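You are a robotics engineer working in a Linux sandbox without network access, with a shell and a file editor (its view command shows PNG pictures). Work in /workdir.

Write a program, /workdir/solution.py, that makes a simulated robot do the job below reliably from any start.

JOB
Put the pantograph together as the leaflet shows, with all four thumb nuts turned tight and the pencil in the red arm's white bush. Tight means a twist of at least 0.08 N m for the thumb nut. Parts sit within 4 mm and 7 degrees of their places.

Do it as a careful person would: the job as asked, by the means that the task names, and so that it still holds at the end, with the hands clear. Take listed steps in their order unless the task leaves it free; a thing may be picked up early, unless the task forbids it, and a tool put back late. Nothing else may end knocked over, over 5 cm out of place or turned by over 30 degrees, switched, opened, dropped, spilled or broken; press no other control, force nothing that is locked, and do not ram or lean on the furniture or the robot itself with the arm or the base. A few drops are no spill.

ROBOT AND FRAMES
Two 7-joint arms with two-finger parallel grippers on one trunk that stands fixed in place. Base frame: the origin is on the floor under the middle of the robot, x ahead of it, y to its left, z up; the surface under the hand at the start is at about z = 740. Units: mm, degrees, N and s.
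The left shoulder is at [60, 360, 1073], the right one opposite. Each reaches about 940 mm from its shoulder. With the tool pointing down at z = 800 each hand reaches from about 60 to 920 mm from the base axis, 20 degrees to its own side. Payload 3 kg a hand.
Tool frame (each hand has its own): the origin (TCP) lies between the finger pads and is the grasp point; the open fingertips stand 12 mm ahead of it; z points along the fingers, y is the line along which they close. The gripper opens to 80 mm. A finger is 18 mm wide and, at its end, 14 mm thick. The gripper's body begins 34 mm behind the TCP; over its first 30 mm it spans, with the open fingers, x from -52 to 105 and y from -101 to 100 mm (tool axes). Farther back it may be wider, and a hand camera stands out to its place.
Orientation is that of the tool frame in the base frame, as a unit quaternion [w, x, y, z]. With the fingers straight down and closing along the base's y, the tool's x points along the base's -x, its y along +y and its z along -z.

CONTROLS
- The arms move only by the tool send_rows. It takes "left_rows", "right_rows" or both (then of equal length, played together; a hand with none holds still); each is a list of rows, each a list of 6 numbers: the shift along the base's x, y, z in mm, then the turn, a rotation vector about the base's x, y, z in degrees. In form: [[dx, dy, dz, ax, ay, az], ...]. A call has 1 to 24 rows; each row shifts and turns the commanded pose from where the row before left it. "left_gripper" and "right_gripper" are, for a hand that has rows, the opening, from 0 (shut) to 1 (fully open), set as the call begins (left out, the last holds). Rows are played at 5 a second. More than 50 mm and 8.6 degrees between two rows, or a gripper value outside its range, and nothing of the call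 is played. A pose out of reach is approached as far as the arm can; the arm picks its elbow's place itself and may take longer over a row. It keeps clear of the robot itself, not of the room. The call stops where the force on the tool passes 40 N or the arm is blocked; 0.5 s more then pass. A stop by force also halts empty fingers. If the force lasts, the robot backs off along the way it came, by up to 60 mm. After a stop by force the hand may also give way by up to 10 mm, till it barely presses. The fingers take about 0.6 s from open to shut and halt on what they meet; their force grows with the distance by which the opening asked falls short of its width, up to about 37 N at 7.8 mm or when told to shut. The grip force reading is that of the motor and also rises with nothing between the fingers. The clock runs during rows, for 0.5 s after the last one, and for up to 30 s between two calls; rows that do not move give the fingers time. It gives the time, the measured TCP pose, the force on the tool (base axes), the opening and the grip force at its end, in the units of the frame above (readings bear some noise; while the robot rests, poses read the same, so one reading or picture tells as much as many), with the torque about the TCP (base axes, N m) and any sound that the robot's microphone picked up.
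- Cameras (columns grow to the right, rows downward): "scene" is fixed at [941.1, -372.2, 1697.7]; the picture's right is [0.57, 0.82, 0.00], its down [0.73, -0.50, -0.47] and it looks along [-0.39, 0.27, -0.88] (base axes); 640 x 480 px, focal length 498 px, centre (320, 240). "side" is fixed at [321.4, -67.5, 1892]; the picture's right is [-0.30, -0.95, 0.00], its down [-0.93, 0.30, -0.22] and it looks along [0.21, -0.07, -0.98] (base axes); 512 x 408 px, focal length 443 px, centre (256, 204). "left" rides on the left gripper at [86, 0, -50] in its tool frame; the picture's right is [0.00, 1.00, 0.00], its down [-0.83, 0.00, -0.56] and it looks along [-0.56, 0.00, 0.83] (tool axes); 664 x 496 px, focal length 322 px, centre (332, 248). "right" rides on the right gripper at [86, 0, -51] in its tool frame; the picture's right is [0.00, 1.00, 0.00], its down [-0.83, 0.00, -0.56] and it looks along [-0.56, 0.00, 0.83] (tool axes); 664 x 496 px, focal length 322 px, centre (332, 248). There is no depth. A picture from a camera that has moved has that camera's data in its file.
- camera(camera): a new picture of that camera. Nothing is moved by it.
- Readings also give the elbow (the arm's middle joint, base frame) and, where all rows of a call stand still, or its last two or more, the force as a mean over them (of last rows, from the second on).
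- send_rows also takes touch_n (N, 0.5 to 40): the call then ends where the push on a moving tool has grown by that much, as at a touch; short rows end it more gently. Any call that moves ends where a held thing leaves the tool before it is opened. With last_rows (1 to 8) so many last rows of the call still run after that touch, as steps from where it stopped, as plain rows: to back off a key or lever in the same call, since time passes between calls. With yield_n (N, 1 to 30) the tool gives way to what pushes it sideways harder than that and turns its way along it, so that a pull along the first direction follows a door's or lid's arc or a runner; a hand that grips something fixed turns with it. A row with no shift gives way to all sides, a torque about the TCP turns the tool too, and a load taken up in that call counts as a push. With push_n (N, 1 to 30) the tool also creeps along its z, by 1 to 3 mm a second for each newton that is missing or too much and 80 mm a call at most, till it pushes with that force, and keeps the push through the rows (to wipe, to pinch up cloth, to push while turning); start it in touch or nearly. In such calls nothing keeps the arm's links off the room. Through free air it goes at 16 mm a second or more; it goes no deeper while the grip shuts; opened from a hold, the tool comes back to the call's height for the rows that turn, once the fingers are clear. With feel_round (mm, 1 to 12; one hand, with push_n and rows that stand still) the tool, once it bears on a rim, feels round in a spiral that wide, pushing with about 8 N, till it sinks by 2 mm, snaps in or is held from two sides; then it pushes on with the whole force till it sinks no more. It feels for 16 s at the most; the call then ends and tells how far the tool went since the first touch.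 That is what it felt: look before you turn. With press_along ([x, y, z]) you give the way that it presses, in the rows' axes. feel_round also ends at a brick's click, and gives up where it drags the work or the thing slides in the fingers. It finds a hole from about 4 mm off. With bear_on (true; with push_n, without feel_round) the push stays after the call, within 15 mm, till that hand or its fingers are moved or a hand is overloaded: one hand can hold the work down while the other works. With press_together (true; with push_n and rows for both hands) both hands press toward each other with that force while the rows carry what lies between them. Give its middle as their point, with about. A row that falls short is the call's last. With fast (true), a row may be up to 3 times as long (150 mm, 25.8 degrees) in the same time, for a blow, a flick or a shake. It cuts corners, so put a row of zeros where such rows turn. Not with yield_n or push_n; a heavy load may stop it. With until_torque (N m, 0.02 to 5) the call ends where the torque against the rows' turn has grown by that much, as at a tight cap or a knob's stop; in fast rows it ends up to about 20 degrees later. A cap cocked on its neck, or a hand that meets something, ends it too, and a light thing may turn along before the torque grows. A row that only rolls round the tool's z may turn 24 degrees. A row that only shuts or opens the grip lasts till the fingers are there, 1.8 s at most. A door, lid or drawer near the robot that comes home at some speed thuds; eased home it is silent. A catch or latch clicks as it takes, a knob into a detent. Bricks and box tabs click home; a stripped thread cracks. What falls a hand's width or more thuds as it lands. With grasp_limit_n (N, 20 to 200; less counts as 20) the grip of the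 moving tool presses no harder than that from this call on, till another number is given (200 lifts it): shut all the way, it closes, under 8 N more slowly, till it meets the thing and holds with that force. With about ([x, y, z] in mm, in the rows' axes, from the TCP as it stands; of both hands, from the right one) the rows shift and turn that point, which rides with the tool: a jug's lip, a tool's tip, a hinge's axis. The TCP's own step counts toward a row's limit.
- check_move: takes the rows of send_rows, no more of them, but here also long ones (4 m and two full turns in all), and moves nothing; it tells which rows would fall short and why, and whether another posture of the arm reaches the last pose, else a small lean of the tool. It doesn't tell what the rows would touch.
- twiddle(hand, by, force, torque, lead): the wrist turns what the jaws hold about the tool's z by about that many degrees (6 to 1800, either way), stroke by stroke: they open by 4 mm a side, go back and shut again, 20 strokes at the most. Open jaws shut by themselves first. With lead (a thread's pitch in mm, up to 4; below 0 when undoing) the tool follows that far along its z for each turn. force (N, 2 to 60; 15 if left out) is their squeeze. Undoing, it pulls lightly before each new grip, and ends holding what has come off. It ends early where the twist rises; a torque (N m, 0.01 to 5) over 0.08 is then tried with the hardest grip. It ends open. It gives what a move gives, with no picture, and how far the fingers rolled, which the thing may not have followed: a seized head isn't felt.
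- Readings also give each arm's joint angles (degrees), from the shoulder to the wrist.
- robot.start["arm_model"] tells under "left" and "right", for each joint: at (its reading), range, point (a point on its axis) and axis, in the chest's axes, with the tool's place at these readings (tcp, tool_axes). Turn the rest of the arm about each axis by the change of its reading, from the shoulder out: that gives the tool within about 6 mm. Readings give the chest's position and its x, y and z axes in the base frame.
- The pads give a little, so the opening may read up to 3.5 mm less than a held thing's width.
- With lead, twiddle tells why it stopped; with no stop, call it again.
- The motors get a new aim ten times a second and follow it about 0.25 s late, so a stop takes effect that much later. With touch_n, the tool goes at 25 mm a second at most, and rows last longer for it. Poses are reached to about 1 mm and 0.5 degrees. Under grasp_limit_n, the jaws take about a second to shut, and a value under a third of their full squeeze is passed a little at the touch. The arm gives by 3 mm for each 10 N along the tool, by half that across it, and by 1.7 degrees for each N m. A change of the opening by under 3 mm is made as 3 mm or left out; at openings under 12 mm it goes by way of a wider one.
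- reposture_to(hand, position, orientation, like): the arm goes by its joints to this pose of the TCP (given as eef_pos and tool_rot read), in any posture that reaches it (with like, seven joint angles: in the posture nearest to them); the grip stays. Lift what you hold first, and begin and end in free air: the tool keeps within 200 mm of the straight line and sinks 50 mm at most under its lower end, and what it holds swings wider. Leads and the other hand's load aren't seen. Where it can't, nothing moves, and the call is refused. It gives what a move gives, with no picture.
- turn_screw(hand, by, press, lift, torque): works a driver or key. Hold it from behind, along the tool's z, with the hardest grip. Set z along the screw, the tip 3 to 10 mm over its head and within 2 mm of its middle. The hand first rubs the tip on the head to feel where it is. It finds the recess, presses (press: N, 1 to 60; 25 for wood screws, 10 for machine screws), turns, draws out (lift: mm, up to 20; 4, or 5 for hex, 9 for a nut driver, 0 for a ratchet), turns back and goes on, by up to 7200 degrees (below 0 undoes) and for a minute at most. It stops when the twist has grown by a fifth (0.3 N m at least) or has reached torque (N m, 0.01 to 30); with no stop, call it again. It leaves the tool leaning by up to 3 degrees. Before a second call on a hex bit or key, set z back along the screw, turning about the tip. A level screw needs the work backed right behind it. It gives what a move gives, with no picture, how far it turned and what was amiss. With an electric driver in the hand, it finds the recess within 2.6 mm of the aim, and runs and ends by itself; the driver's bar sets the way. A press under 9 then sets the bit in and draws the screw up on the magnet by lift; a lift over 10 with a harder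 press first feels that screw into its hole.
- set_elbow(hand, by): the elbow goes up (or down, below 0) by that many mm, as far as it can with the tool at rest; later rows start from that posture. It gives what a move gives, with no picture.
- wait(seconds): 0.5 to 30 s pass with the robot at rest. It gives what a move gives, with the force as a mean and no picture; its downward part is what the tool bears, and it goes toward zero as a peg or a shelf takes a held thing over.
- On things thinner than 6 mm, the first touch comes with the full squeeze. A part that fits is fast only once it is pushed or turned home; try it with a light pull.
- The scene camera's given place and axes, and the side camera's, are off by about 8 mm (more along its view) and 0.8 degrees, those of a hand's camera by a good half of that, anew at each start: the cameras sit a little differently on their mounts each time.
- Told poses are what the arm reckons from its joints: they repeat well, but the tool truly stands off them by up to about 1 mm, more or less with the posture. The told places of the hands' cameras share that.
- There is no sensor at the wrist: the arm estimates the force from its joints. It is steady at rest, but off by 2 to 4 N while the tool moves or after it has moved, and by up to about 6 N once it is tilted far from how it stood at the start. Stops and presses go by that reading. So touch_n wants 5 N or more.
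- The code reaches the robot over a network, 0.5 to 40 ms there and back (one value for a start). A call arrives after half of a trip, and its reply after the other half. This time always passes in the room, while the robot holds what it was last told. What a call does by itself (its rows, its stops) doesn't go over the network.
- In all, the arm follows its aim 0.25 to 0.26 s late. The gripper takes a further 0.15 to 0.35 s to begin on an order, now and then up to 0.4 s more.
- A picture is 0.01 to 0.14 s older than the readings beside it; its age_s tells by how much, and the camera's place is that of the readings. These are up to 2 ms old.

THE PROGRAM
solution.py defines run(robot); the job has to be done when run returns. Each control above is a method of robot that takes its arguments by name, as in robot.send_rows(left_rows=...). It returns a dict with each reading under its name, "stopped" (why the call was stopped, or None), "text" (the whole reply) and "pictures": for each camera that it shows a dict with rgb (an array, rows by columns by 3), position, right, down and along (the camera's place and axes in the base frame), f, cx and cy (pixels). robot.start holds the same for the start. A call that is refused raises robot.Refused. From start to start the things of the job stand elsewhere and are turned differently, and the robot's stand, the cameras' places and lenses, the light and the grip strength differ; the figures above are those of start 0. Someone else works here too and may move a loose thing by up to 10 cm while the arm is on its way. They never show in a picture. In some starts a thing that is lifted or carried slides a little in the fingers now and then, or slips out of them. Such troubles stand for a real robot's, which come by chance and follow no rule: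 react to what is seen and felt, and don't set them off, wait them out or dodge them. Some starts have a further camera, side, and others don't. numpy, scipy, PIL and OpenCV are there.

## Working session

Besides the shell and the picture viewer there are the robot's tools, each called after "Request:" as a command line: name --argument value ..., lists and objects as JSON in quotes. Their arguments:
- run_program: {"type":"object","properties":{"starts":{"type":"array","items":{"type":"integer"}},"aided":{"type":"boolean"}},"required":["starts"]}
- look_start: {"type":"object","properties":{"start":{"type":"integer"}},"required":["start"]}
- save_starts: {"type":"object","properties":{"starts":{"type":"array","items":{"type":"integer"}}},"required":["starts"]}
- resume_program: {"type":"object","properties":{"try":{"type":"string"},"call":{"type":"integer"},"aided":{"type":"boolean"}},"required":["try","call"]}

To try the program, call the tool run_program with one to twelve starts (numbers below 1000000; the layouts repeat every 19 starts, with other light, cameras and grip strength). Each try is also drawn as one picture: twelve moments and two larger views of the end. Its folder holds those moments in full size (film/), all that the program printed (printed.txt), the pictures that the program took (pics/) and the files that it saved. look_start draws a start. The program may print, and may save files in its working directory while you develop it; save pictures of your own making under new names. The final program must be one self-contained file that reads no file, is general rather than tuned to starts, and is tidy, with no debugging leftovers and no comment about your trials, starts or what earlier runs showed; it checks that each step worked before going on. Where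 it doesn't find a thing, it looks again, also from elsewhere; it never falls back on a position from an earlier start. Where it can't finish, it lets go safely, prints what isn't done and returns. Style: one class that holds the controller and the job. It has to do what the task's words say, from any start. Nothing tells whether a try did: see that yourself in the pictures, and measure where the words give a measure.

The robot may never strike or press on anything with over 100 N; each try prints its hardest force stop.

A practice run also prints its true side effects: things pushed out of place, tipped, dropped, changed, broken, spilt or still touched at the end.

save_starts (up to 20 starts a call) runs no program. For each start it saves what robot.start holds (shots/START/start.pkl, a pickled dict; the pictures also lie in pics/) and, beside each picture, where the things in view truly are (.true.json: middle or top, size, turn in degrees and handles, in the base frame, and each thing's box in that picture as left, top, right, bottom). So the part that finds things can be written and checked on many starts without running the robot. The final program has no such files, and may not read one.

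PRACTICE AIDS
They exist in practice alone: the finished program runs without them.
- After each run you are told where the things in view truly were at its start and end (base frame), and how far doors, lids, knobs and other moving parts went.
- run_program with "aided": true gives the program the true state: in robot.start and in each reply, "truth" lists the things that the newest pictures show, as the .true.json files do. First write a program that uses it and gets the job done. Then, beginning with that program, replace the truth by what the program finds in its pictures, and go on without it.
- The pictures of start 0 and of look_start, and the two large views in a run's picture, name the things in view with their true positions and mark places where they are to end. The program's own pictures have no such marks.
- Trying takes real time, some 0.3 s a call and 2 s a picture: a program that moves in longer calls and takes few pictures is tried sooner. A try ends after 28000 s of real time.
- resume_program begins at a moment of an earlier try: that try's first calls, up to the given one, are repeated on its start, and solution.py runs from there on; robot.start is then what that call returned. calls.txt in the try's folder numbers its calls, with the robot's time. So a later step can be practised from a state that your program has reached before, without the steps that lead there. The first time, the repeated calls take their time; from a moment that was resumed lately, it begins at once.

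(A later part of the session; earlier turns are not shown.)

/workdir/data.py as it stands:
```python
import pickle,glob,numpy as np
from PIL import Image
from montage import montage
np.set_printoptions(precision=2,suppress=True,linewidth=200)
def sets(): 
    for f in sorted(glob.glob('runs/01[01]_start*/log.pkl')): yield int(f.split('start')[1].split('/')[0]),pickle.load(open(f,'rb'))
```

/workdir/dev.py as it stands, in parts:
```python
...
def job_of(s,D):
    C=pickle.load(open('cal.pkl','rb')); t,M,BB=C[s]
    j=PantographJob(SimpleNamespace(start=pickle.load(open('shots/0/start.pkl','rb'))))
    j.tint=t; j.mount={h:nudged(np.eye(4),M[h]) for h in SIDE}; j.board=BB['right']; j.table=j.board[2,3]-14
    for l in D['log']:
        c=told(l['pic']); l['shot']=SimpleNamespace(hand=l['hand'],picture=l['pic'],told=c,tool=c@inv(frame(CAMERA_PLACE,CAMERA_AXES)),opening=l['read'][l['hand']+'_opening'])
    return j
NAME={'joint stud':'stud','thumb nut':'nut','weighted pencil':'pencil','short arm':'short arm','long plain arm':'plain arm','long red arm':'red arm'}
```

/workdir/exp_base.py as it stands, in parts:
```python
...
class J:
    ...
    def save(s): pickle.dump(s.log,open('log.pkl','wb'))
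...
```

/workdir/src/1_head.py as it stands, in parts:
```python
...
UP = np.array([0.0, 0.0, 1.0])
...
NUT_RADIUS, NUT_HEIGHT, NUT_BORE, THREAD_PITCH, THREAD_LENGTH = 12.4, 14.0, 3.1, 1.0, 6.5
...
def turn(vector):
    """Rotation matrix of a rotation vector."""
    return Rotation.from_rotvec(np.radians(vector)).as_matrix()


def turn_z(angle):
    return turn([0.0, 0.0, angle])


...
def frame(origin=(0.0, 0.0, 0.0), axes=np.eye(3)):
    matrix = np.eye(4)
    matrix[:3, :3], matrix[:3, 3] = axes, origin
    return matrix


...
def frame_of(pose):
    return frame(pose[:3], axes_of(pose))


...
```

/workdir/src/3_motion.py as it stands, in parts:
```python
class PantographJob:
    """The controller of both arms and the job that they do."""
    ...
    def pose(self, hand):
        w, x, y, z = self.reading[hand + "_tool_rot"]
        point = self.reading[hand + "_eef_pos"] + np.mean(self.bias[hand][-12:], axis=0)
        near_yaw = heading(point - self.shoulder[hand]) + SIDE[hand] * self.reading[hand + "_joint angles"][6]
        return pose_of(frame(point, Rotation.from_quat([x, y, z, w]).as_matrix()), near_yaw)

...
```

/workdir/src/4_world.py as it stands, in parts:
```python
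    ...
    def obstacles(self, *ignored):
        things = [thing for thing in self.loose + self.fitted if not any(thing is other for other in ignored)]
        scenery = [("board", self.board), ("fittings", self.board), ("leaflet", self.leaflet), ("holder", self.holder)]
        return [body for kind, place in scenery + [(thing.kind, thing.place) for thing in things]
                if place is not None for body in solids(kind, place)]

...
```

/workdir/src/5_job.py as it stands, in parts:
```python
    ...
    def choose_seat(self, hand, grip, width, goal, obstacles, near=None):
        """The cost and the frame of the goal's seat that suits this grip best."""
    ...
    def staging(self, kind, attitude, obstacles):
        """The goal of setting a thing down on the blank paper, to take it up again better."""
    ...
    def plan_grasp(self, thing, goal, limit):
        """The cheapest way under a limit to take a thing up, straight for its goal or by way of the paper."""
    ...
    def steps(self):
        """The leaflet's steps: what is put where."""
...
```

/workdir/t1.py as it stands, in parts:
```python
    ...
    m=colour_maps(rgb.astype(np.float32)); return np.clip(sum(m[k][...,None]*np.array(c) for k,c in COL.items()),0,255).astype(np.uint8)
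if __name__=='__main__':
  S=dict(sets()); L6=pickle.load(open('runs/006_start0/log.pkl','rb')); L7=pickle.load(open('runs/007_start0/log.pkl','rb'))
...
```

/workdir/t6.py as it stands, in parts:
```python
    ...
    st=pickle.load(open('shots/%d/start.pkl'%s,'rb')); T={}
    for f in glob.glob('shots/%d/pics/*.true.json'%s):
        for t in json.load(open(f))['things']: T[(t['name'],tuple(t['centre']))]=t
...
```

Request:
run_program --starts '[1]'

```text
start 1: the program ran to its end; ended at 1727 s after 529 calls; force stops 0; side effects: none; picture: runs/013_start1/film.png
truly, at the start (base frame, mm): joint stud middle [260.0, 31.0, 763.0], turned 29.0 degrees; joint stud middle [282.0, -138.0, 763.0], turned 12.0 degrees; joint stud middle [431.0, -75.0, 763.0], turned -19.0 degrees; joint stud middle [555.0, -253.0, 763.0], turned -133.0 degrees; long plain arm middle [531.0, 534.0, 758.0], turned 17.0 degrees; short arm middle [544.0, 492.0, 758.0], turned 17.0 degrees; short arm middle [569.0, 408.0, 758.0], turned 17.0 degrees; long red arm middle [557.0, 450.0, 758.0], turned 17.0 degrees; weighted pencil middle [387.0, -282.0, 748.0], turned 102.0 degrees; thumb nut middle [370.0, -69.0, 747.0], turned 9.0 degrees; thumb nut middle [546.0, -22.0, 747.0], turned 110.0 degrees; thumb nut middle [338.0, -187.0, 747.0], turned -176.0 degrees; thumb nut middle [366.0, -130.0, 747.0], turned 57.0 degrees; stud holder middle [513.0, -145.0, 756.0], turned -90.0 degrees; leaflet middle [757.0, 95.0, 873.0], turned -78.0 degrees; arm rest middle [550.0, 471.0, 747.0], turned -73.0 degrees
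truly, at the end (base frame, mm): joint stud middle [413.0, 180.0, 768.0], turned -1.0 degrees; joint stud middle [486.0, 105.0, 768.0], turned -2.0 degrees; joint stud middle [560.0, 180.0, 768.0], turned -2.0 degrees; joint stud middle [486.0, 255.0, 768.0], turned -90.0 degrees; long plain arm middle [486.0, 255.0, 770.0], turned -45.0 degrees; short arm middle [451.0, 218.0, 777.0], turned 45.0 degrees; short arm middle [450.0, 142.0, 769.0], turned -46.0 degrees; long red arm middle [487.0, 105.0, 777.0], turned -134.0 degrees; weighted pencil middle [414.0, 31.0, 784.0], turned -174.0 degrees; thumb nut middle [560.0, 180.0, 787.0], turned 7.0 degrees; thumb nut middle [413.0, 180.0, 787.0], turned 123.0 degrees; thumb nut middle [486.0, 105.0, 787.0], turned -107.0 degrees; thumb nut middle [486.0, 255.0, 787.0], turned 57.0 degrees; arm rest middle [550.0, 471.0, 747.0], turned -73.0 degrees; stud holder middle [513.0, -145.0, 756.0], turned -90.0 degrees
  -0.5  -0.2  -0.1]
  [339 987s] board off [-0.5 -0.7 -0.1 -0.  -0.   0. ]
  [339 987s] in place True [-0.2 -0.7  0.2  0.6 -0.8  0. ] 0.68
Done: the thumb nut on the left stud
  [342 994s] grasp nut right [ 338.6 -187.3  755.1    0.    -0.     0. ] fit w 24.8 35.8 cost 3.8 score 0.84 J3 15
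  [348 1003s] lowered, left 0.3 [-0.1  1.2  0.   0.  -0. ] F [-0.8, 0.5, 0.4] 
  [353 1009s] grip change [-0.4 -0.2 -0.3 -0.  -0.7  0. ] score 0.55 open 23.1
  [353 1009s] board off [ 0.4 -0.  -0.2 -0.  -0.  -0.1]
  [359 1017s] lowered, left 2.7 [-0.   0.4  0.1 -0.1 -0.3] F [-1.2, 1.0, 1.6] stopped in row 10 (right
  [417 1325s] twiddles 26 2235 [(90, 2, ''), (90, 2, '')] [(90, 2, ''), (38, 2, 'the twist at the wrist rose to the torque asked for'), (37, 2, 'the twist at the wrist rose to the torque asked for')] [486.9 103.4 795.1  -0.8  -0.1  73.7]
  [419 1327s] board off [ 0.3 -0.1 -0.  -0.   0.   0. ]
  [419 1327s] in place True [-0.2 -0.2  1.3 -0.2 -0.5  0. ] 0.81
Done: the thumb nut on the right stud
  [422 1337s] grasp nut left [545.3 -22.9 755.1   0.   -0.  -90. ] fit w 24.8 35.8 cost 4.0 score 0.89 J3 8
  [428 1345s] lowered, left -0.7 [-0.1 -0.3  0.2  0.1 -0.3] F [-2.3, 0.7, 4.2] 
  [432 1350s] grip change [ 0.2 -0.2 -0.3  0.1 -0.3  0. ] score 0.69 open 24.0
  [432 1350s] board off [-0.7 -0.1 -0.3 -0.  -0.   0. ]
  [438 1357s] lowered, left 3.0 [-0.1 -0.3 -0.1  0.  -0.2] F [-1.2, 4.0, 5.2] stopped in row 9 (left h
  [490 1663s] twiddles 26 2266 [(90, 2, ''), (90, 2, '')] [(90, 2, ''), (56, 2, 'the twist at the wrist rose to the torque asked for'), (50, 2, 'the twist at the wrist rose to the torque asked for')] [413.3 178.4 794.8   0.3  -0.1 -76.2]
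  [492 1664s] board off [-0.3 -0.2 -0.2 -0.  -0.   0. ]
  [492 1664s] in place True [-0.4  0.2  1.4 -0.7 -0.4 -0. ] 0.82
Done: the thumb nut on the near stud
  [495 1671s] grasp pencil right [ 391.1 -281.3  753.8    0.    -0.    12.1] upend w 16 27.0 cost 4.7 score 0.73 J3 12
  [501 1679s] lowered, left -0.1 [-0.2 -0.2 -0.3 -0.   0.2] F [-3.4, 1.8, 0.3] 
  [506 1690s] grip change [-2.5 -0.3  1.8  0.  -0.1 -0.3] score 0.52 open 14.6
  [518 1709s] grip change [-3.9 -0.3  4.9 -0.1 -1.  -0. ] score 0.49 open 6.5
  [518 1709s] board off [-0.6 -0.  -0.1  0.  -0.  -0. ]
  [525 1720s] lowered, left 0.7 [ 0.2 -0.6  0.  -0.1 -0.2] F [-1.6, 1.7, 7.2] 
  [528 1723s] board off [-0.5 -0.2 -0.2  0.  -0.   0. ]
  [528 1723s] in place True [ 0.  -0.2 -2.5 -0.2  0.2  0. ] 0.42
Done: the pencil in the bush
pictures 55 calls 529 real 2448
```

View /workdir/runs/013_start1/film.png

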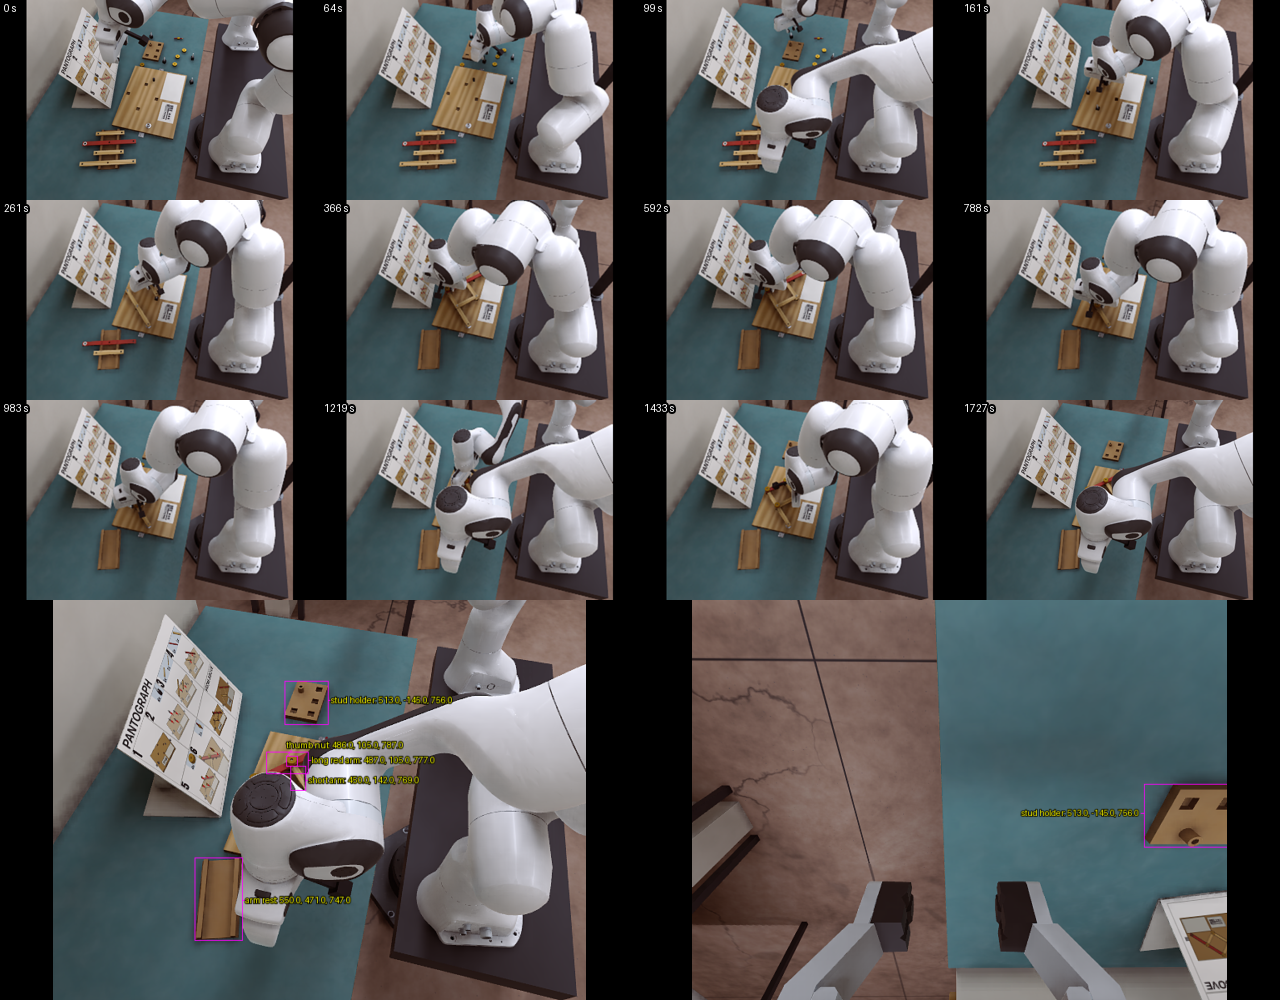

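```bash
cd /workdir && cut -c1-220 runs/013_start1/printed.txt | head -120; ls runs/013_start1
```

```text
  [28 44s] board [413.5 179.5 754.1  -0.   -0.    0. ] loose ['nut', 'nut', 'nut', 'nut', 'pencil', 'plain arm', 'red arm', 'short arm', 'short arm', 'stud', 'stud']
  [31 62s] grasp stud left [431.2 -75.7 764.1   0.   -0.  -19.2] fit w 16.0 27.0 cost 4.2 score 0.74 J3 11
  [33 68s] lowered, left -0.2 [ 0.  -0.   0.2 -0.2 -0.2] F [-1.3, -0.6, 2.4] 
  [37 74s] grip change [-3.9 -0.2  2.4  0.1  0.5  0. ] score 0.33 open 15.0
  [37 74s] board off [-0.8 -0.7 -0.2 -0.  -0.   0. ]
  [43 80s] lowered, left 9.5 [ 0.1  0.1 -0.3 -0.   0. ] F [0.8, -1.7, 5.2] stopped in row 6 (left h
  [44 86s] FEEL stopped in row 3 (left hand): it sank and bears again, or is held from two sides; the commanded pose is now the measured one
  [45 87s] lowered, left 0.4 [ 0.1  0.1 -0.1 -0.3 -0.1] F [-2.2, 0.4, 2.3] 
  [48 89s] board off [-0.4 -0.6 -0.2 -0.   0.   0. ]
  [48 89s] in place True [-0.4 -0.  -0.4 -0.3 -0.1  0.1] 0.59
Done: the stud in the far pocket
  [51 97s] grasp stud right [ 555.2 -253.4  764.1    0.    -0.   -42.6] fit w 16.0 27.0 cost 5.5 score 0.77 J3 5
  [57 106s] lowered, left -0.7 [-0.1  0.4  0.1  0.1  0.2] F [-1.4, -0.3, 1.2] 
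  [61 113s] grip change [-4.1 -0.3  2.2 -0.   0.3  0. ] score 0.35 open 15.0
  [61 113s] board off [ 0.1 -0.1  0.   0.  -0.  -0. ]
  [67 120s] lowered, left 9.3 [ 0.5  0.5 -0.2  0.2  0. ] F [0.0, -0.5, 1.8] stopped in row 8 (right 
  [68 126s] FEEL stopped in row 3 (right hand): it sank and bears again, or is held from two sides; the commanded pose is now the measured one
  [69 127s] lowered, left 0.3 [ 0.1  0.  -0.2 -0.3 -0.1] F [-0.6, 0.0, 0.3] 
  [72 130s] board off [-0.1  0.4 -0.1 -0.  -0.   0. ]
  [72 130s] in place True [ 0.3 -0.1 -0.1  0.1  0.5  0. ] 0.61
Done: the stud in the left pocket
  [72 130s] SEARCH stud None
  [77 142s] grasp stud left [ 281.7 -139.2  764.1    0.    -0.   -77.9] fit w 16.0 27.0 cost 4.4 score 0.75 J3 19
  [83 152s] lowered, left -0.2 [ 0.3 -1.2  0.1 -0.1 -0. ] F [-1.6, -0.3, 4.2] 
  [88 158s] grip change [-3.3 -0.3  1.7 -0.1  3.7  0.1] score 0.47 open 15.0
  [88 158s] board off [-0.9 -0.3 -0.1  0.  -0.  -0. ]
  [90 160s] grip change [ 0.8  0.  -0.1 -0.1 -1.8  0. ] score 0.42 open 15.0
  [90 160s] board off [-0.8 -0.1 -0.1  0.  -0.   0. ]
  [96 167s] lowered, left 10.5 [-0.5 -0.3  0.1 -0.1  0.2] F [-2.8, -1.7, 1.4] stopped in row 7 (left h
  [97 171s] FEEL stopped in row 3 (left hand): it sank and bears again, or is held from two sides; the commanded pose is now the measured one
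  [98 172s] lowered, left 1.5 [ 0.1 -0.1  0.3 -0.2  0.3] F [-0.7, 0.9, 2.8] stopped in row 3 (left h
  [101 175s] board off [-0.5 -0.3 -0.4  0.  -0.   0. ]
  [101 175s] in place True [-0.6 -0.1  0.1 -0.3 -0.2  0.1] 0.58
Done: the stud in the right pocket
  [104 184s] grasp stud right [260.9  30.9 764.1   0.   -0.   28.9] fit w 16.0 27.0 cost 4.4 score 0.75 J3 31
  [109 192s] lowered, left -0.9 [ 0.1 -0.3  0.   0.   0.2] F [0.2, 0.2, 1.1] 
  [113 197s] grip change [-4.  -0.4  2.2  0.1  0.3 -0. ] score 0.47 open 15.0
  [113 197s] board off [-0.5  0.   0.1 -0.  -0.   0. ]
  [119 204s] lowered, left 9.2 [ 0.7  0.9 -0.5 -0.  -0. ] F [-0.7, -0.6, 1.0] stopped in row 8 (right 
  [120 210s] FEEL stopped in row 3 (right hand): it sank and bears again, or is held from two sides; the commanded pose is now the measured one
  [121 211s] lowered, left 0.1 [-0.1  0.   0.2  0.1 -0.1] F [0.1, 1.6, -0.4] 
  [124 213s] board off [-0.   0.5  0.   0.  -0.  -0. ]
  [124 213s] in place True [ 0.1  0.3 -0.2 -0.4  0.2 -0.1] 0.59
Done: the stud in the near pocket
  [127 222s] grasp plain arm left [530.1 532.8 763.3   0.   -0.   16.8] fit w 18.0 29.0 cost 3.8 score 0.90 J3 4
  [130 227s] lowered, left -0.2 [-0.2 -0.2 -0.2 -0.3  0. ] F [-1.3, 0.9, 4.2] 
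  [134 232s] grip change [-1.2 -0.3  0.6  0.  -0.1 -0.1] score 0.58 open 17.0
  [134 232s] board off [-0.7 -0.5 -0.  -0.   0.   0. ]
  [140 242s] lowered, left -0.5 [-0.1  0.3  0.  -0.2  0. ] F [-1.6, -0.2, 3.4] 
  [143 244s] board off [-0.6 -0.3 -0.2 -0.  -0.   0. ]
  [143 244s] in place True [-0.1 -0.5  1.   0.5  0.2 -0. ] 0.49
Done: the long plain arm
  [145 247s] grasp short arm left [569.2 406.6 762.6   0.   -0.   16.7] fit w 18.0 29.0 cost 3.0 score 0.91 J3 8
  [147 251s] lowered, left -0.3 [ 0.3 -0.4 -0.1  0.5  0.4] F [-0.4, 1.6, 3.3] 
  [152 258s] grip change [-0.4 -0.3  0.3 -0.1 -0.1 -0.1] score 0.64 open 17.0
  [152 258s] board off [-1.  -0.3  0.1  0.  -0.   0. ]
  [158 268s] lowered, left 2.2 [ 0.3  0.1 -0.1  0.   0.1] F [-0.9, -0.5, 2.9] stopped in row 24 (left 
  [161 271s] board off [-0.7 -0.4 -0.   0.  -0.   0. ]
  [161 271s] in place True [-0.2 -0.8 -0.2 -0.  -0.   0.2] 0.44
Done: the lower short arm
  [163 274s] grasp red arm left [556.5 448.9 769.2   0.   -0.   16.8] fit w 18.0 29.0 cost 6.0 score 0.88 J3 8
  [167 279s] lowered, left 0.6 [-0.4  0.3 -0.1  0.1  0.3] F [-0.8, 0.6, 3.7] 
   set_elbow [-3.9, 22.8, 31.3, 136.5, -26.6, 26.1, -85.0]
  [172 288s] grip change [-0.1 -0.3  0.6 -0.  -0.1  0. ] score 0.67 open 16.7
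  [172 288s] board off [-0.4 -0.3 -0.4 -0.  -0.  -0. ]
  [178 296s] lowered, left 0.1 [ 0.1  0.  -0.1  0.2 -0.2] F [-2.1, -0.5, 4.0] 
  [181 299s] board off [-0.4 -0.2 -0.4  0.  -0.  -0. ]
  [181 299s] in place True [ 0.2  0.3  0.3 -0.1  0.   0.3] 0.78
Done: the red arm
  [183 304s] grasp short arm left [542.8 490.8 763.    0.   -0.   16.8] fit w 18.0 29.0 cost 2.2 score 0.91 J3 3
  [185 308s] lowered, left 0.2 [-0.2 -0.   0.   0.  -0.1] F [-0.9, -0.2, 3.3] 
  [189 314s] grip change [-0.9 -0.3  0.3 -0.  -0.2 -0.1] score 0.37 open 17.0
  [189 314s] board off [-0.2 -0.7 -0.1 -0.  -0.   0. ]
  [195 324s] lowered, left 2.2 [ 0.6 -0.6  0.1 -0.2  0.1] F [-0.6, 0.3, 4.1] stopped in row 19 (left 
  [198 326s] board off [-0.2 -0.8 -0.3 -0.  -0.   0. ]
  [198 326s] in place True [-1.2 -1.4 -1.   0.4 -0.9  0. ] 0.50
Done: the upper short arm
  [200 331s] grasp nut left [370.3 -69.7 755.1   0.   -0.    0. ] fit w 24.8 35.8 cost 3.8 score 0.85 J3 20
  [202 336s] lowered, left 0.3 [-0.5 -0.2  0.1 -0.1 -0.1] F [-2.7, 1.5, 4.7] 
  [206 341s] grip change [ 0.7 -0.3 -0.2 -0.  -0.1  0. ] score 0.74 open 23.6
  [206 341s] board off [-0.7 -0.  -0.2 -0.   0.   0. ]
  [212 348s] lowered, left 2.7 [-0.2 -1.   0.4  0.2  0.2] F [1.0, -0.6, 3.4] stopped in row 9 (left h
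  [265 652s] twiddles 26 2242 [(90, 2, ''), (90, 2, '')] [(90, 2, ''), (22, 2, 'the twist at the wrist rose to the torque asked for'), (60, 2, 'the twist at the wrist rose to the torque asked for')] [559.9 179.2 795.3   
  [267 653s] board off [-0.5 -0.2 -0.1 -0.   0.   0. ]
  [267 653s] in place True [-0.4 -0.4  0.6  0.5 -1.1  0. ] 0.85
Done: the thumb nut on the far stud
  [269 658s] grasp nut left [ 365.8 -130.9  755.1    0.    -0.    -0. ] fit w 24.8 35.8 cost 3.8 score 0.86 J3 12
  [275 667s] lowered, left -0.2 [-0.7 -0.2 -0.2 -0.1 -0.2] F [-0.7, 0.4, 3.6] 
  [279 673s] grip change [ 0.2 -0.3 -0.3  0.2 -0.1 -0. ] score 0.63 open 24.0
  [279 673s] board off [-0.1 -0.4 -0.1 -0.   0.  -0. ]
  [285 680s] lowered, left 2.8 [-0.2 -0.1 -0.4 -0.2  0.2] F [-2.1, 0.8, 4.4] stopped in row 9 (left h
  [337 985s] twiddles 26 2266 [(90, 2, ''), (90, 2, '')] [(90, 2, ''), (56, 2, 'the twist at the wrist rose to the torque asked for'), (50, 2, 'the twist at the wrist rose to the torque asked for')] [486.4 254.1 794.3  -
  [339 987s] board off [-0.5 -0.7 -0.1 -0.  -0.   0. ]
  [339 987s] in place True [-0.2 -0.7  0.2  0.6 -0.8  0. ] 0.68
Done: the thumb nut on the left stud
  [342 994s] grasp nut right [ 338.6 -187.3  755.1    0.    -0.     0. ] fit w 24.8 35.8 cost 3.8 score 0.84 J3 15
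  [348 1003s] lowered, left 0.3 [-0.1  1.2  0.   0.  -0. ] F [-0.8, 0.5, 0.4] 
  [353 1009s] grip change [-0.4 -0.2 -0.3 -0.  -0.7  0. ] score 0.55 open 23.1
  [353 1009s] board off [ 0.4 -0.  -0.2 -0.  -0.  -0.1]
  [359 1017s] lowered, left 2.7 [-0.   0.4  0.1 -0.1 -0.3] F [-1.2, 1.0, 1.6] stopped in row 10 (right
  [417 1325s] twiddles 26 2235 [(90, 2, ''), (90, 2, '')] [(90, 2, ''), (38, 2, 'the twist at the wrist rose to the torque asked for'), (37, 2, 'the twist at the wrist rose to the torque asked for')] [486.9 103.4 795.1  
  [419 1327s] board off [ 0.3 -0.1 -0.  -0.   0.   0. ]
  [419 1327s] in place True [-0.2 -0.2  1.3 -0.2 -0.5  0. ] 0.81
Done: the thumb nut on the right stud
  [422 1337s] grasp nut left [545.3 -22.9 755.1   0.   -0.  -90. ] fit w 24.8 35.8 cost 4.0 score 0.89 J3 8
  [428 1345s] lowered, left -0.7 [-0.1 -0.3  0.2  0.1 -0.3] F [-2.3, 0.7, 4.2] 
  [432 1350s] grip change [ 0.2 -0.2 -0.3  0.1 -0.3  0. ] score 0.69 open 24.0
  [432 1350s] board off [-0.7 -0.1 -0.3 -0.  -0.   0. ]
  [438 1357s] lowered, left 3.0 [-0.1 -0.3 -0.1  0.  -0.2] F [-1.2, 4.0, 5.2] stopped in row 9 (left h
  [490 1663s] twiddles 26 2266 [(90, 2, ''), (90, 2, '')] [(90, 2, ''), (56, 2, 'the twist at the wrist rose to the torque asked for'), (50, 2, 'the twist at the wrist rose to the torque asked for')] [413.3 178.4 794.8  
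  [492 1664s] board off [-0.3 -0.2 -0.2 -0.  -0.   0. ]
  [492 1664s] in place True [-0.4  0.2  1.4 -0.7 -0.4 -0. ] 0.82
Done: the thumb nut on the near stud
  [495 1671s] grasp pencil right [ 391.1 -281.3  753.8    0.    -0.    12.1] upend w 16 27.0 cost 4.7 score 0.73 J3 12
  [501 1679s] lowered, left -0.1 [-0.2 -0.2 -0.3 -0.   0.2] F [-3.4, 1.8, 0.3] 
  [506 1690s] grip change [-2.5 -0.3  1.8  0.  -0.1 -0.3] score 0.52 open 14.6
  [518 1709s] grip change [-3.9 -0.3  4.9 -0.1 -1.  -0. ] score 0.49 open 6.5
  [518 1709s] board off [-0.6 -0.  -0.1  0.  -0.  -0. ]
  [525 1720s] lowered, left 0.7 [ 0.2 -0.6  0.  -0.1 -0.2] F [-1.6, 1.7, 7.2] 
  [528 1723s] board off [-0.5 -0.2 -0.2  0.  -0.   0. ]
calls.txt
film
film.png
log.pkl
pics
printed.txt
solution.py
```

```bash
cd /workdir; for d in runs/011_*; do echo $d $(stat -c '%y' $d/printed.txt | cut -c12-19) $(ls -t $d/pics | tail -1 | xargs -I{} stat -c '%y' $d/pics/{} | cut -c12-19) $(tail -1 $d/calls.txt | cut -c1-60); done; sed -n 210,222p runs/013_start1/calls.txt | cut -c1-200; grep -n twiddle runs/007_start0/calls.txt | cut -c1-200; cat runs/007_start0/printed.txt | cut -c1-250 | tail -40
```

```text
runs/011_start19 06:50:11 00:00:00 53 77.1 s send_rows
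runs/011_start20 06:49:18 00:00:00 48 58.9 s send_rows
runs/011_start22 06:49:39 00:00:00 44 54.9 s send_rows
runs/011_start23 06:49:54 00:00:00 50 69.8 s send_rows
runs/011_start24 06:50:20 00:00:00 49 65.9 s send_rows
runs/011_start25 06:48:10 00:00:00 55 73.7 s send_rows
runs/011_start30 06:48:43 00:00:00 52 69.3 s send_rows
runs/011_start32 06:48:10 00:00:00 56 74.2 s send_rows
runs/011_start34 06:49:46 00:00:00 48 65.1 s send_rows
runs/011_start36 06:49:49 00:00:00 52 64.6 s send_rows
210 345.1 s send_rows
211 346.0 s send_rows
212 348.4 s send_rows
213 355.6 s twiddle
214 358.7 s send_rows
215 366.4 s twiddle
216 369.5 s send_rows
217 377.5 s twiddle
218 380.6 s send_rows
219 388.7 s twiddle
220 392.0 s send_rows
221 400.1 s twiddle
222 403.4 s send_rows
121:121 236.4 s twiddle
123:123 298.3 s twiddle
125:125 335.5 s twiddle
127:127 348.4 s twiddle
143:143 443.6 s twiddle
145:145 506.2 s twiddle
147:147 543.6 s twiddle
149:149 556.4 s twiddle
grip [ 417.4 -407.   754.7] [0.11 0.46 0.23] F [1.0, -1.3, -0.2] T [0.1, 0.1, 0.09] o 23.2 37.2 t 165.1 
over [587.1 -93.8 810. ] [-0.23  0.23  0.  ] F [1.7, -0.3, 0.1] T [-0.06, 0.03, 0.1] o 23.2 37.2 t 170.1 
 touch [586.5 -94.3 801.7] [-0.23  0.23  0.  ] F [2.1, -1.4, 0.4] T [0.07, 0.14, 0.19] o 23.2 36.7 t 173.1 row 12 (right hand): TOUCH's li
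 tw [587.1 -94.2 799.8] [   0.13    0.94 -110.61] F [2.1, -1.5, 0.7] T [0.01, 0.25, 0.08] o 37.5 0.0 t 236.4 
 | fingers rolled: 1010.0 strokes: 7 ['stopped', 'text', 'time_s', 'chest position', 'chest axes', 'fingers rolled', 'strokes', 'pictures']
 tw [587.4 -94.7 798.4] [   0.54    1.62 -111.69] F [1.9, -0.7, -0.5] T [-0.02, 0.16, 0.0] o 37.5 0.0 t 298.3 
 | fingers rolled: 900.0 strokes: 6 
 tw [586.9 -95.3 797.9] [ 1.51  0.12 30.49] F [2.5, -0.5, 0.7] T [0.23, 0.24, 0.2] o 37.5 0.1 t 335.5 the twist at the wrist rose to the torque asked for
 | fingers rolled: 253.0 strokes: 4 stopped: the twist at the wrist rose to the torque asked for 
 tw [586.8 -95.4 797.7] [ 1.38  0.   20.87] F [0.9, -1.0, 0.5] T [0.25, 0.02, 0.15] o 37.3 0.1 t 348.4 the twist at the wrist rose to the torque asked for
 | fingers rolled: 2.0 strokes: 2 stopped: the twist at the wrist rose to the torque asked for 
grip [ 480.1 -429.3  755.3] [ 0.    0.   -0.34] F [2.5, -0.9, 1.6] T [0.19, 0.19, 0.19] o 24.0 36.8 t 356.0 
over [514.  -18.8 810.1] [-0.23  0.23 -0.34] F [2.3, -0.5, 0.2] T [0.08, 0.29, 0.07] o 24.0 36.7 t 361.4 
 feel [513.9 -18.6 801.4] [-0.23  0.23 -1.15] F [0.4, -5.2, 7.3] T [0.01, -0.05, 0.03] o 24.0 36.9 t 379.1 
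 | the right tool went since the first touch: [-0.4, 0.5, -0.3]
 tw [512.6 -18.6 800.6] [   0.26   -0.39 -100.14] F [1.1, -0.9, 0.7] T [0.08, 0.19, -0.1] o 38.3 0.0 t 443.6 
 | fingers rolled: 1000.0 strokes: 7 ['stopped', 'text', 'time_s', 'chest position', 'chest axes', 'fingers rolled', 'strokes', 'pictures']
 tw [513.7 -19.5 797.1] [   0.65    0.39 -101.03] F [2.1, -1.5, -1.1] T [0.19, 0.11, 0.02] o 37.5 0.1 t 506.2 
 | fingers rolled: 900.0 strokes: 6 
 tw [513.7 -19.4 797. ] [ 0.69 -0.23 14.7 ] F [1.2, -1.1, 0.4] T [0.14, 0.02, -0.08] o 37.5 0.1 t 543.6 the twist at the wrist rose to the torque asked for
 | fingers rolled: 279.0 strokes: 4 stopped: the twist at the wrist rose to the torque asked for 
 tw [513.6 -19.1 797. ] [ 0.69 -0.23  8.26] F [2.0, -1.4, 2.0] T [0.03, 0.04, 0.11] o 37.0 0.2 t 556.4 the twist at the wrist rose to the torque asked for
 | fingers rolled: 2.0 strokes: 2 stopped: the twist at the wrist rose to the torque asked for 
```

```bash
cd /workdir
cat > lay.py <<'E'
from dev import *
import json
L={}
for s in range(19):
    T={}
    for f in glob.glob('shots/%d/pics/*.true.json'%s):
        for t in json.load(open(f))['things']: T[(t['name'],tuple(np.round(np.array(t['centre'][:2])/8)))]=t
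    L[s]=T
for s,D in sets():
    for l in D['log']:
        for t in (l['truth']['things'] if isinstance(l['truth'],dict) else l['truth'] or []):
            if not any(o['name']==t['name'] and norm(np.subtract(o['centre'],t['centre']))<8 for o in L[s%19].values()): L[s%19][(t['name'],tuple(t['centre']))]=t
L={s:list(T.values()) for s,T in L.items()}
from collections import Counter
for s,T in L.items(): print(s,len(T),{k:v for k,v in Counter(t['name'] for t in T).items() if v!={'joint stud':4,'thumb nut':4,'short arm':2}.get(k,1)}, 'leaflet' in [t['name'] for t in T], [ (t['centre'],t['yaw']) for t in T if t['name']=='weighted pencil'], [t['centre'] for t in T if t['name']=='stud holder'])
pickle.dump(L,open('layouts.pkl','wb'))
E
python lay.py
```

```text
0 16 {} True [([698.0, -79.0, 748.0], -153.0)] [[613.0, -345.0, 756.0]]
1 16 {} True [([387.0, -282.0, 748.0], 102.0)] [[513.0, -145.0, 756.0]]
2 16 {} True [([657.0, -103.0, 748.0], -66.0)] [[713.0, -195.0, 756.0]]
3 16 {} True [([321.0, -409.0, 748.0], 104.0)] [[513.0, -245.0, 756.0]]
4 16 {} True [([512.0, -224.0, 748.0], -122.0)] [[563.0, -345.0, 756.0]]
5 16 {} True [([647.0, -102.0, 748.0], -18.0)] [[563.0, -295.0, 756.0]]
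6 16 {} True [([756.0, -346.0, 748.0], 145.0)] [[690.0, -335.0, 756.0]]
7 16 {} True [([575.0, -366.0, 748.0], -179.0)] [[613.0, -195.0, 756.0]]
8 16 {} True [([724.0, -146.0, 748.0], -80.0)] [[713.0, -245.0, 756.0]]
9 15 {} False [([789.0, -363.0, 748.0], -154.0)] [[663.0, -295.0, 756.0]]
10 16 {} True [([525.0, -147.0, 748.0], 140.0)] [[663.0, -195.0, 756.0]]
11 16 {} True [([491.0, -94.0, 748.0], -87.0)] [[563.0, -195.0, 756.0]]
12 16 {} True [([511.0, -270.0, 748.0], -123.0)] [[613.0, -195.0, 756.0]]
13 16 {} True [([504.0, -268.0, 748.0], -121.0)] [[613.0, -345.0, 756.0]]
14 15 {} False [([641.0, -140.0, 748.0], -83.0)] [[663.0, -245.0, 756.0]]
15 16 {} True [([330.0, -283.0, 748.0], 0.0)] [[563.0, -345.0, 756.0]]
16 16 {} True [([355.0, -229.0, 748.0], 34.0)] [[613.0, -195.0, 756.0]]
17 16 {} True [([421.0, -99.0, 748.0], 55.0)] [[513.0, -145.0, 756.0]]
18 16 {} True [([332.0, -117.0, 748.0], 157.0)] [[563.0, -195.0, 756.0]]
```

```bash
cd /workdir && cat > t6.py <<'E'
from dev import *
L=pickle.load(open('layouts.pkl','rb')); st=pickle.load(open('shots/0/start.pkl','rb'))
def world(s):
    T=L[s]; get=lambda n:[t for t in T if t['name']==n]
    j=PantographJob(SimpleNamespace(start=st)); hc=np.array(get('stud holder')[0]['centre'])
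    j.board=frame([hc[0]-100,hc[1]+325,754]); j.holder=frame([*hc[:2],740],turn_z(get('stud holder')[0]['yaw']+90))
    lf=(get('leaflet') or [dict(centre=[hc[0]+230,hc[1]+250],yaw=-90)])[0]; R=turn_z(lf['yaw']+90)
    j.leaflet=frame(np.r_[lf['centre'][:2],743]-R[:,0]*95.5,R@turn([0,-62,0]))
    for t in T:
        k=NAME.get(t['name']); c=np.array(t['centre'],float)
        if not k: continue
        if t['tilt']>45: p=frame(c,turn_z(t['yaw']-90)@turn([0,90,0]))@frame(-UP*(30 if k=='pencil' else 23))@frame(axes=turn_z(180))
        else: p=frame([*c[:2],755 if 'arm' in k else 740],turn_z(t['yaw']))
        j.loose.append(SimpleNamespace(kind=k,place=p,score=1))
    return j
def simulate(j):
    out=[]
    for g in j.steps():
        o=''
        for _ in range(4):
            plan=None
            for th in j.loose:
                if th.kind==g.kind: plan=j.plan_grasp(th,g,plan.cost if plan else 100) or plan
            if not plan: o+='NONE' if any(th.kind==g.kind for th in j.loose) else '?'; break
            j.loose=[x for x in j.loose if x is not plan.thing]; o+='%s%s%s%.0f'%(plan.hand[0].upper(),plan.use[0],'^' if norm(plan.pose[3:5])>1 else '',plan.cost)+('w%.0f'%plan.width if plan.use=='move' else '')
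            if plan.use=='fit' or (plan.use=='upend' and g.kind=='pencil'): break
            sg=j.staging(g.kind,plan.thing.place[:3,:3] if plan.use=='move' else np.eye(3),j.obstacles())
            seat=j.choose_seat(plan.hand,inv(frame_of(plan.pose))@plan.thing.place,plan.width,sg,j.obstacles())[1] if plan.use=='move' else sg.seats[0]
            j.loose.append(SimpleNamespace(kind=g.kind,place=seat))
        out.append(o); j.fitted.append(SimpleNamespace(kind=g.kind,place=frame(-THREAD_LENGTH*UP*(g.kind=='nut'))@g.seats[0]))
    return out
def plot(j):
    im=np.full((750,600,3),255,np.uint8)
    for b in j.obstacles():
        P=b.corners[:,:2]; h=cv2.convexHull(np.c_[(600-P[:,1])/2,(1000-P[:,0])/2].astype(np.int32)); cv2.polylines(im,[h],True,(0,0,0),1)
    for t in j.loose:
        if t.kind=='pencil': p=t.place[:3,3]; cv2.circle(im,(int((600-p[1])/2),int((1000-p[0])/2)),2,(255,0,0),-1)
    return im[:420]
if __name__=='__main__':
    ims=[]
    for s in map(int,sys.argv[1:]) if sys.argv[1:] else range(19):
        j=world(s); im=plot(j); cv2.putText(im,str(s),(5,20),0,.7,(255,0,0),2); ims.append(im); t0=time.time()
        print(s,' '.join(simulate(j)),'t%.0f'%(time.time()-t0),flush=True)
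    ims+=[ims[0]*0]*(-len(ims)%4); Image.fromarray(np.vstack([np.hstack(ims[i:i+4]) for i in range(0,len(ims),4)])).save('view/lay.png')
E
timeout 550 python t6.py
```

```text
0 Rf6 Rf6 Lf6 Rf7 Lf5 Lf4 Lf7 Lf4 Rf5 Rf5 Rf5 Rf5 NONE t3
1 Lf6 Lf6 Rf6 Rf6 Lf5 Lf5 Lf8 Lf4 Lf5 Lf5 Rf5 Lf6 Ru6 t4
2 Lf6 Rm16w6Lf6 Rf9 Rm^20w6Lf6 Lf5 Lf4 Lf7 Lf4 Lf6 Lf5 Rf6 Rf6 Rm24w8Lu6 t4
3 Rf6 Rf6 Lf6 Lf7 Lf5 Lf4 Lf8 Lf4 Lf5 Rf5 Lf5 Rf6 Ru8 t4
4 Rf6 Rf6 Rf6 Rf7 Lf5 Lf4 Lf7 Lf4 Rf5 Rf5 Lf5 Rf6 Rm24w8Lu6 t4
5 Rf6 Rf6 Rf6 Lf6 Lf5 Lf4 Lf7 Lf4 Rf5 Rf5 Lf5 Rf6 NONE t4
6 Rf8 Rf7 Rf6 Rm^19w6Lf6 Lf5 Lf4 Lf9 Lf4 Rf7 Lf6 Rf5 Rf5 Rm24w8Lu6 t5
7 Lf6 Lf6 Rf6 Rf6 Lf5 Lf4 Lf7 Lf4 Lf5 Lf5 Rf5 Rf6 Ru6 t4
8 Lf7 Rm16w16Lf5 Rf6 Rm24w6Lu6Lf5 Lf5 Lf4 Lf8 Lf4 Lf8 Rm18w25Lf5 Rf9 NONE Rm24w8Lu6 t5
9 Lf6 Rf6 Rf6 Rf10 Lf5 Lf5 Lf8 Lf4 Rf7 Rf6 Rf5 Rf5 Ru7 t3
10 Lf6 Lf6 Rf8 Rm^19w6Rf6 Lf5 Lf4 Lf8 Lf5 Lm18w25Rm18w25Rm18w25Lm19w25 Lf5 Lf5 Lf5 Ru6 t17
11 Lf6 Lf6 Rf6 Lf10 Lf5 Lf5 Lf8 Lf4 Lf5 Lf5 Rf5 Rf5 Rm26w60Lu6 t6
12 Lf6 Lf6 Rf6 Lf6 Lf5 Lf5 Lf8 Lf4 Lf5 Lf5 Rf5 Rf9 Ru7 t4
13 Rf6 Rf6 Rf6 Rf6 Lf5 Lf4 Lf8 Lf4 Rf5 Rf5 Rf5 Rf5 Ru7 t5
14 Rf9 Rf8 Rf6 Rf6 Lf5 Lf4 Lf8 Lf4 Lf5 Rf8 Rf5 Rf7 Ru8 t4
15 Rf6 Rf6 Rf6 Rf6 Lf5 Lf5 Lf8 Lf4 Rf7 Rf6 Rf7 Rm^20w25Rf5 Lu6 t5
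16 Lf6 Rf10 Rf8 Rm^17w6Lf6 Lf5 Lf4 Lf7 Lf4 Lf5 Lf5 Rf5 Rf5 Lu6 t6
17 Lf6 Rf7 Lf8 Rf9 Lf5 Lf4 Lf8 Lf4 Lf5 Lf5 Rf5 Lf5 Lu6 t5
18 Lf6 Lf6 Rf5 Rf6 Lf5 Lf4 Lf8 Lf4 Lf5 Lf5 Rf5 Rf5 Ru6 t5
```

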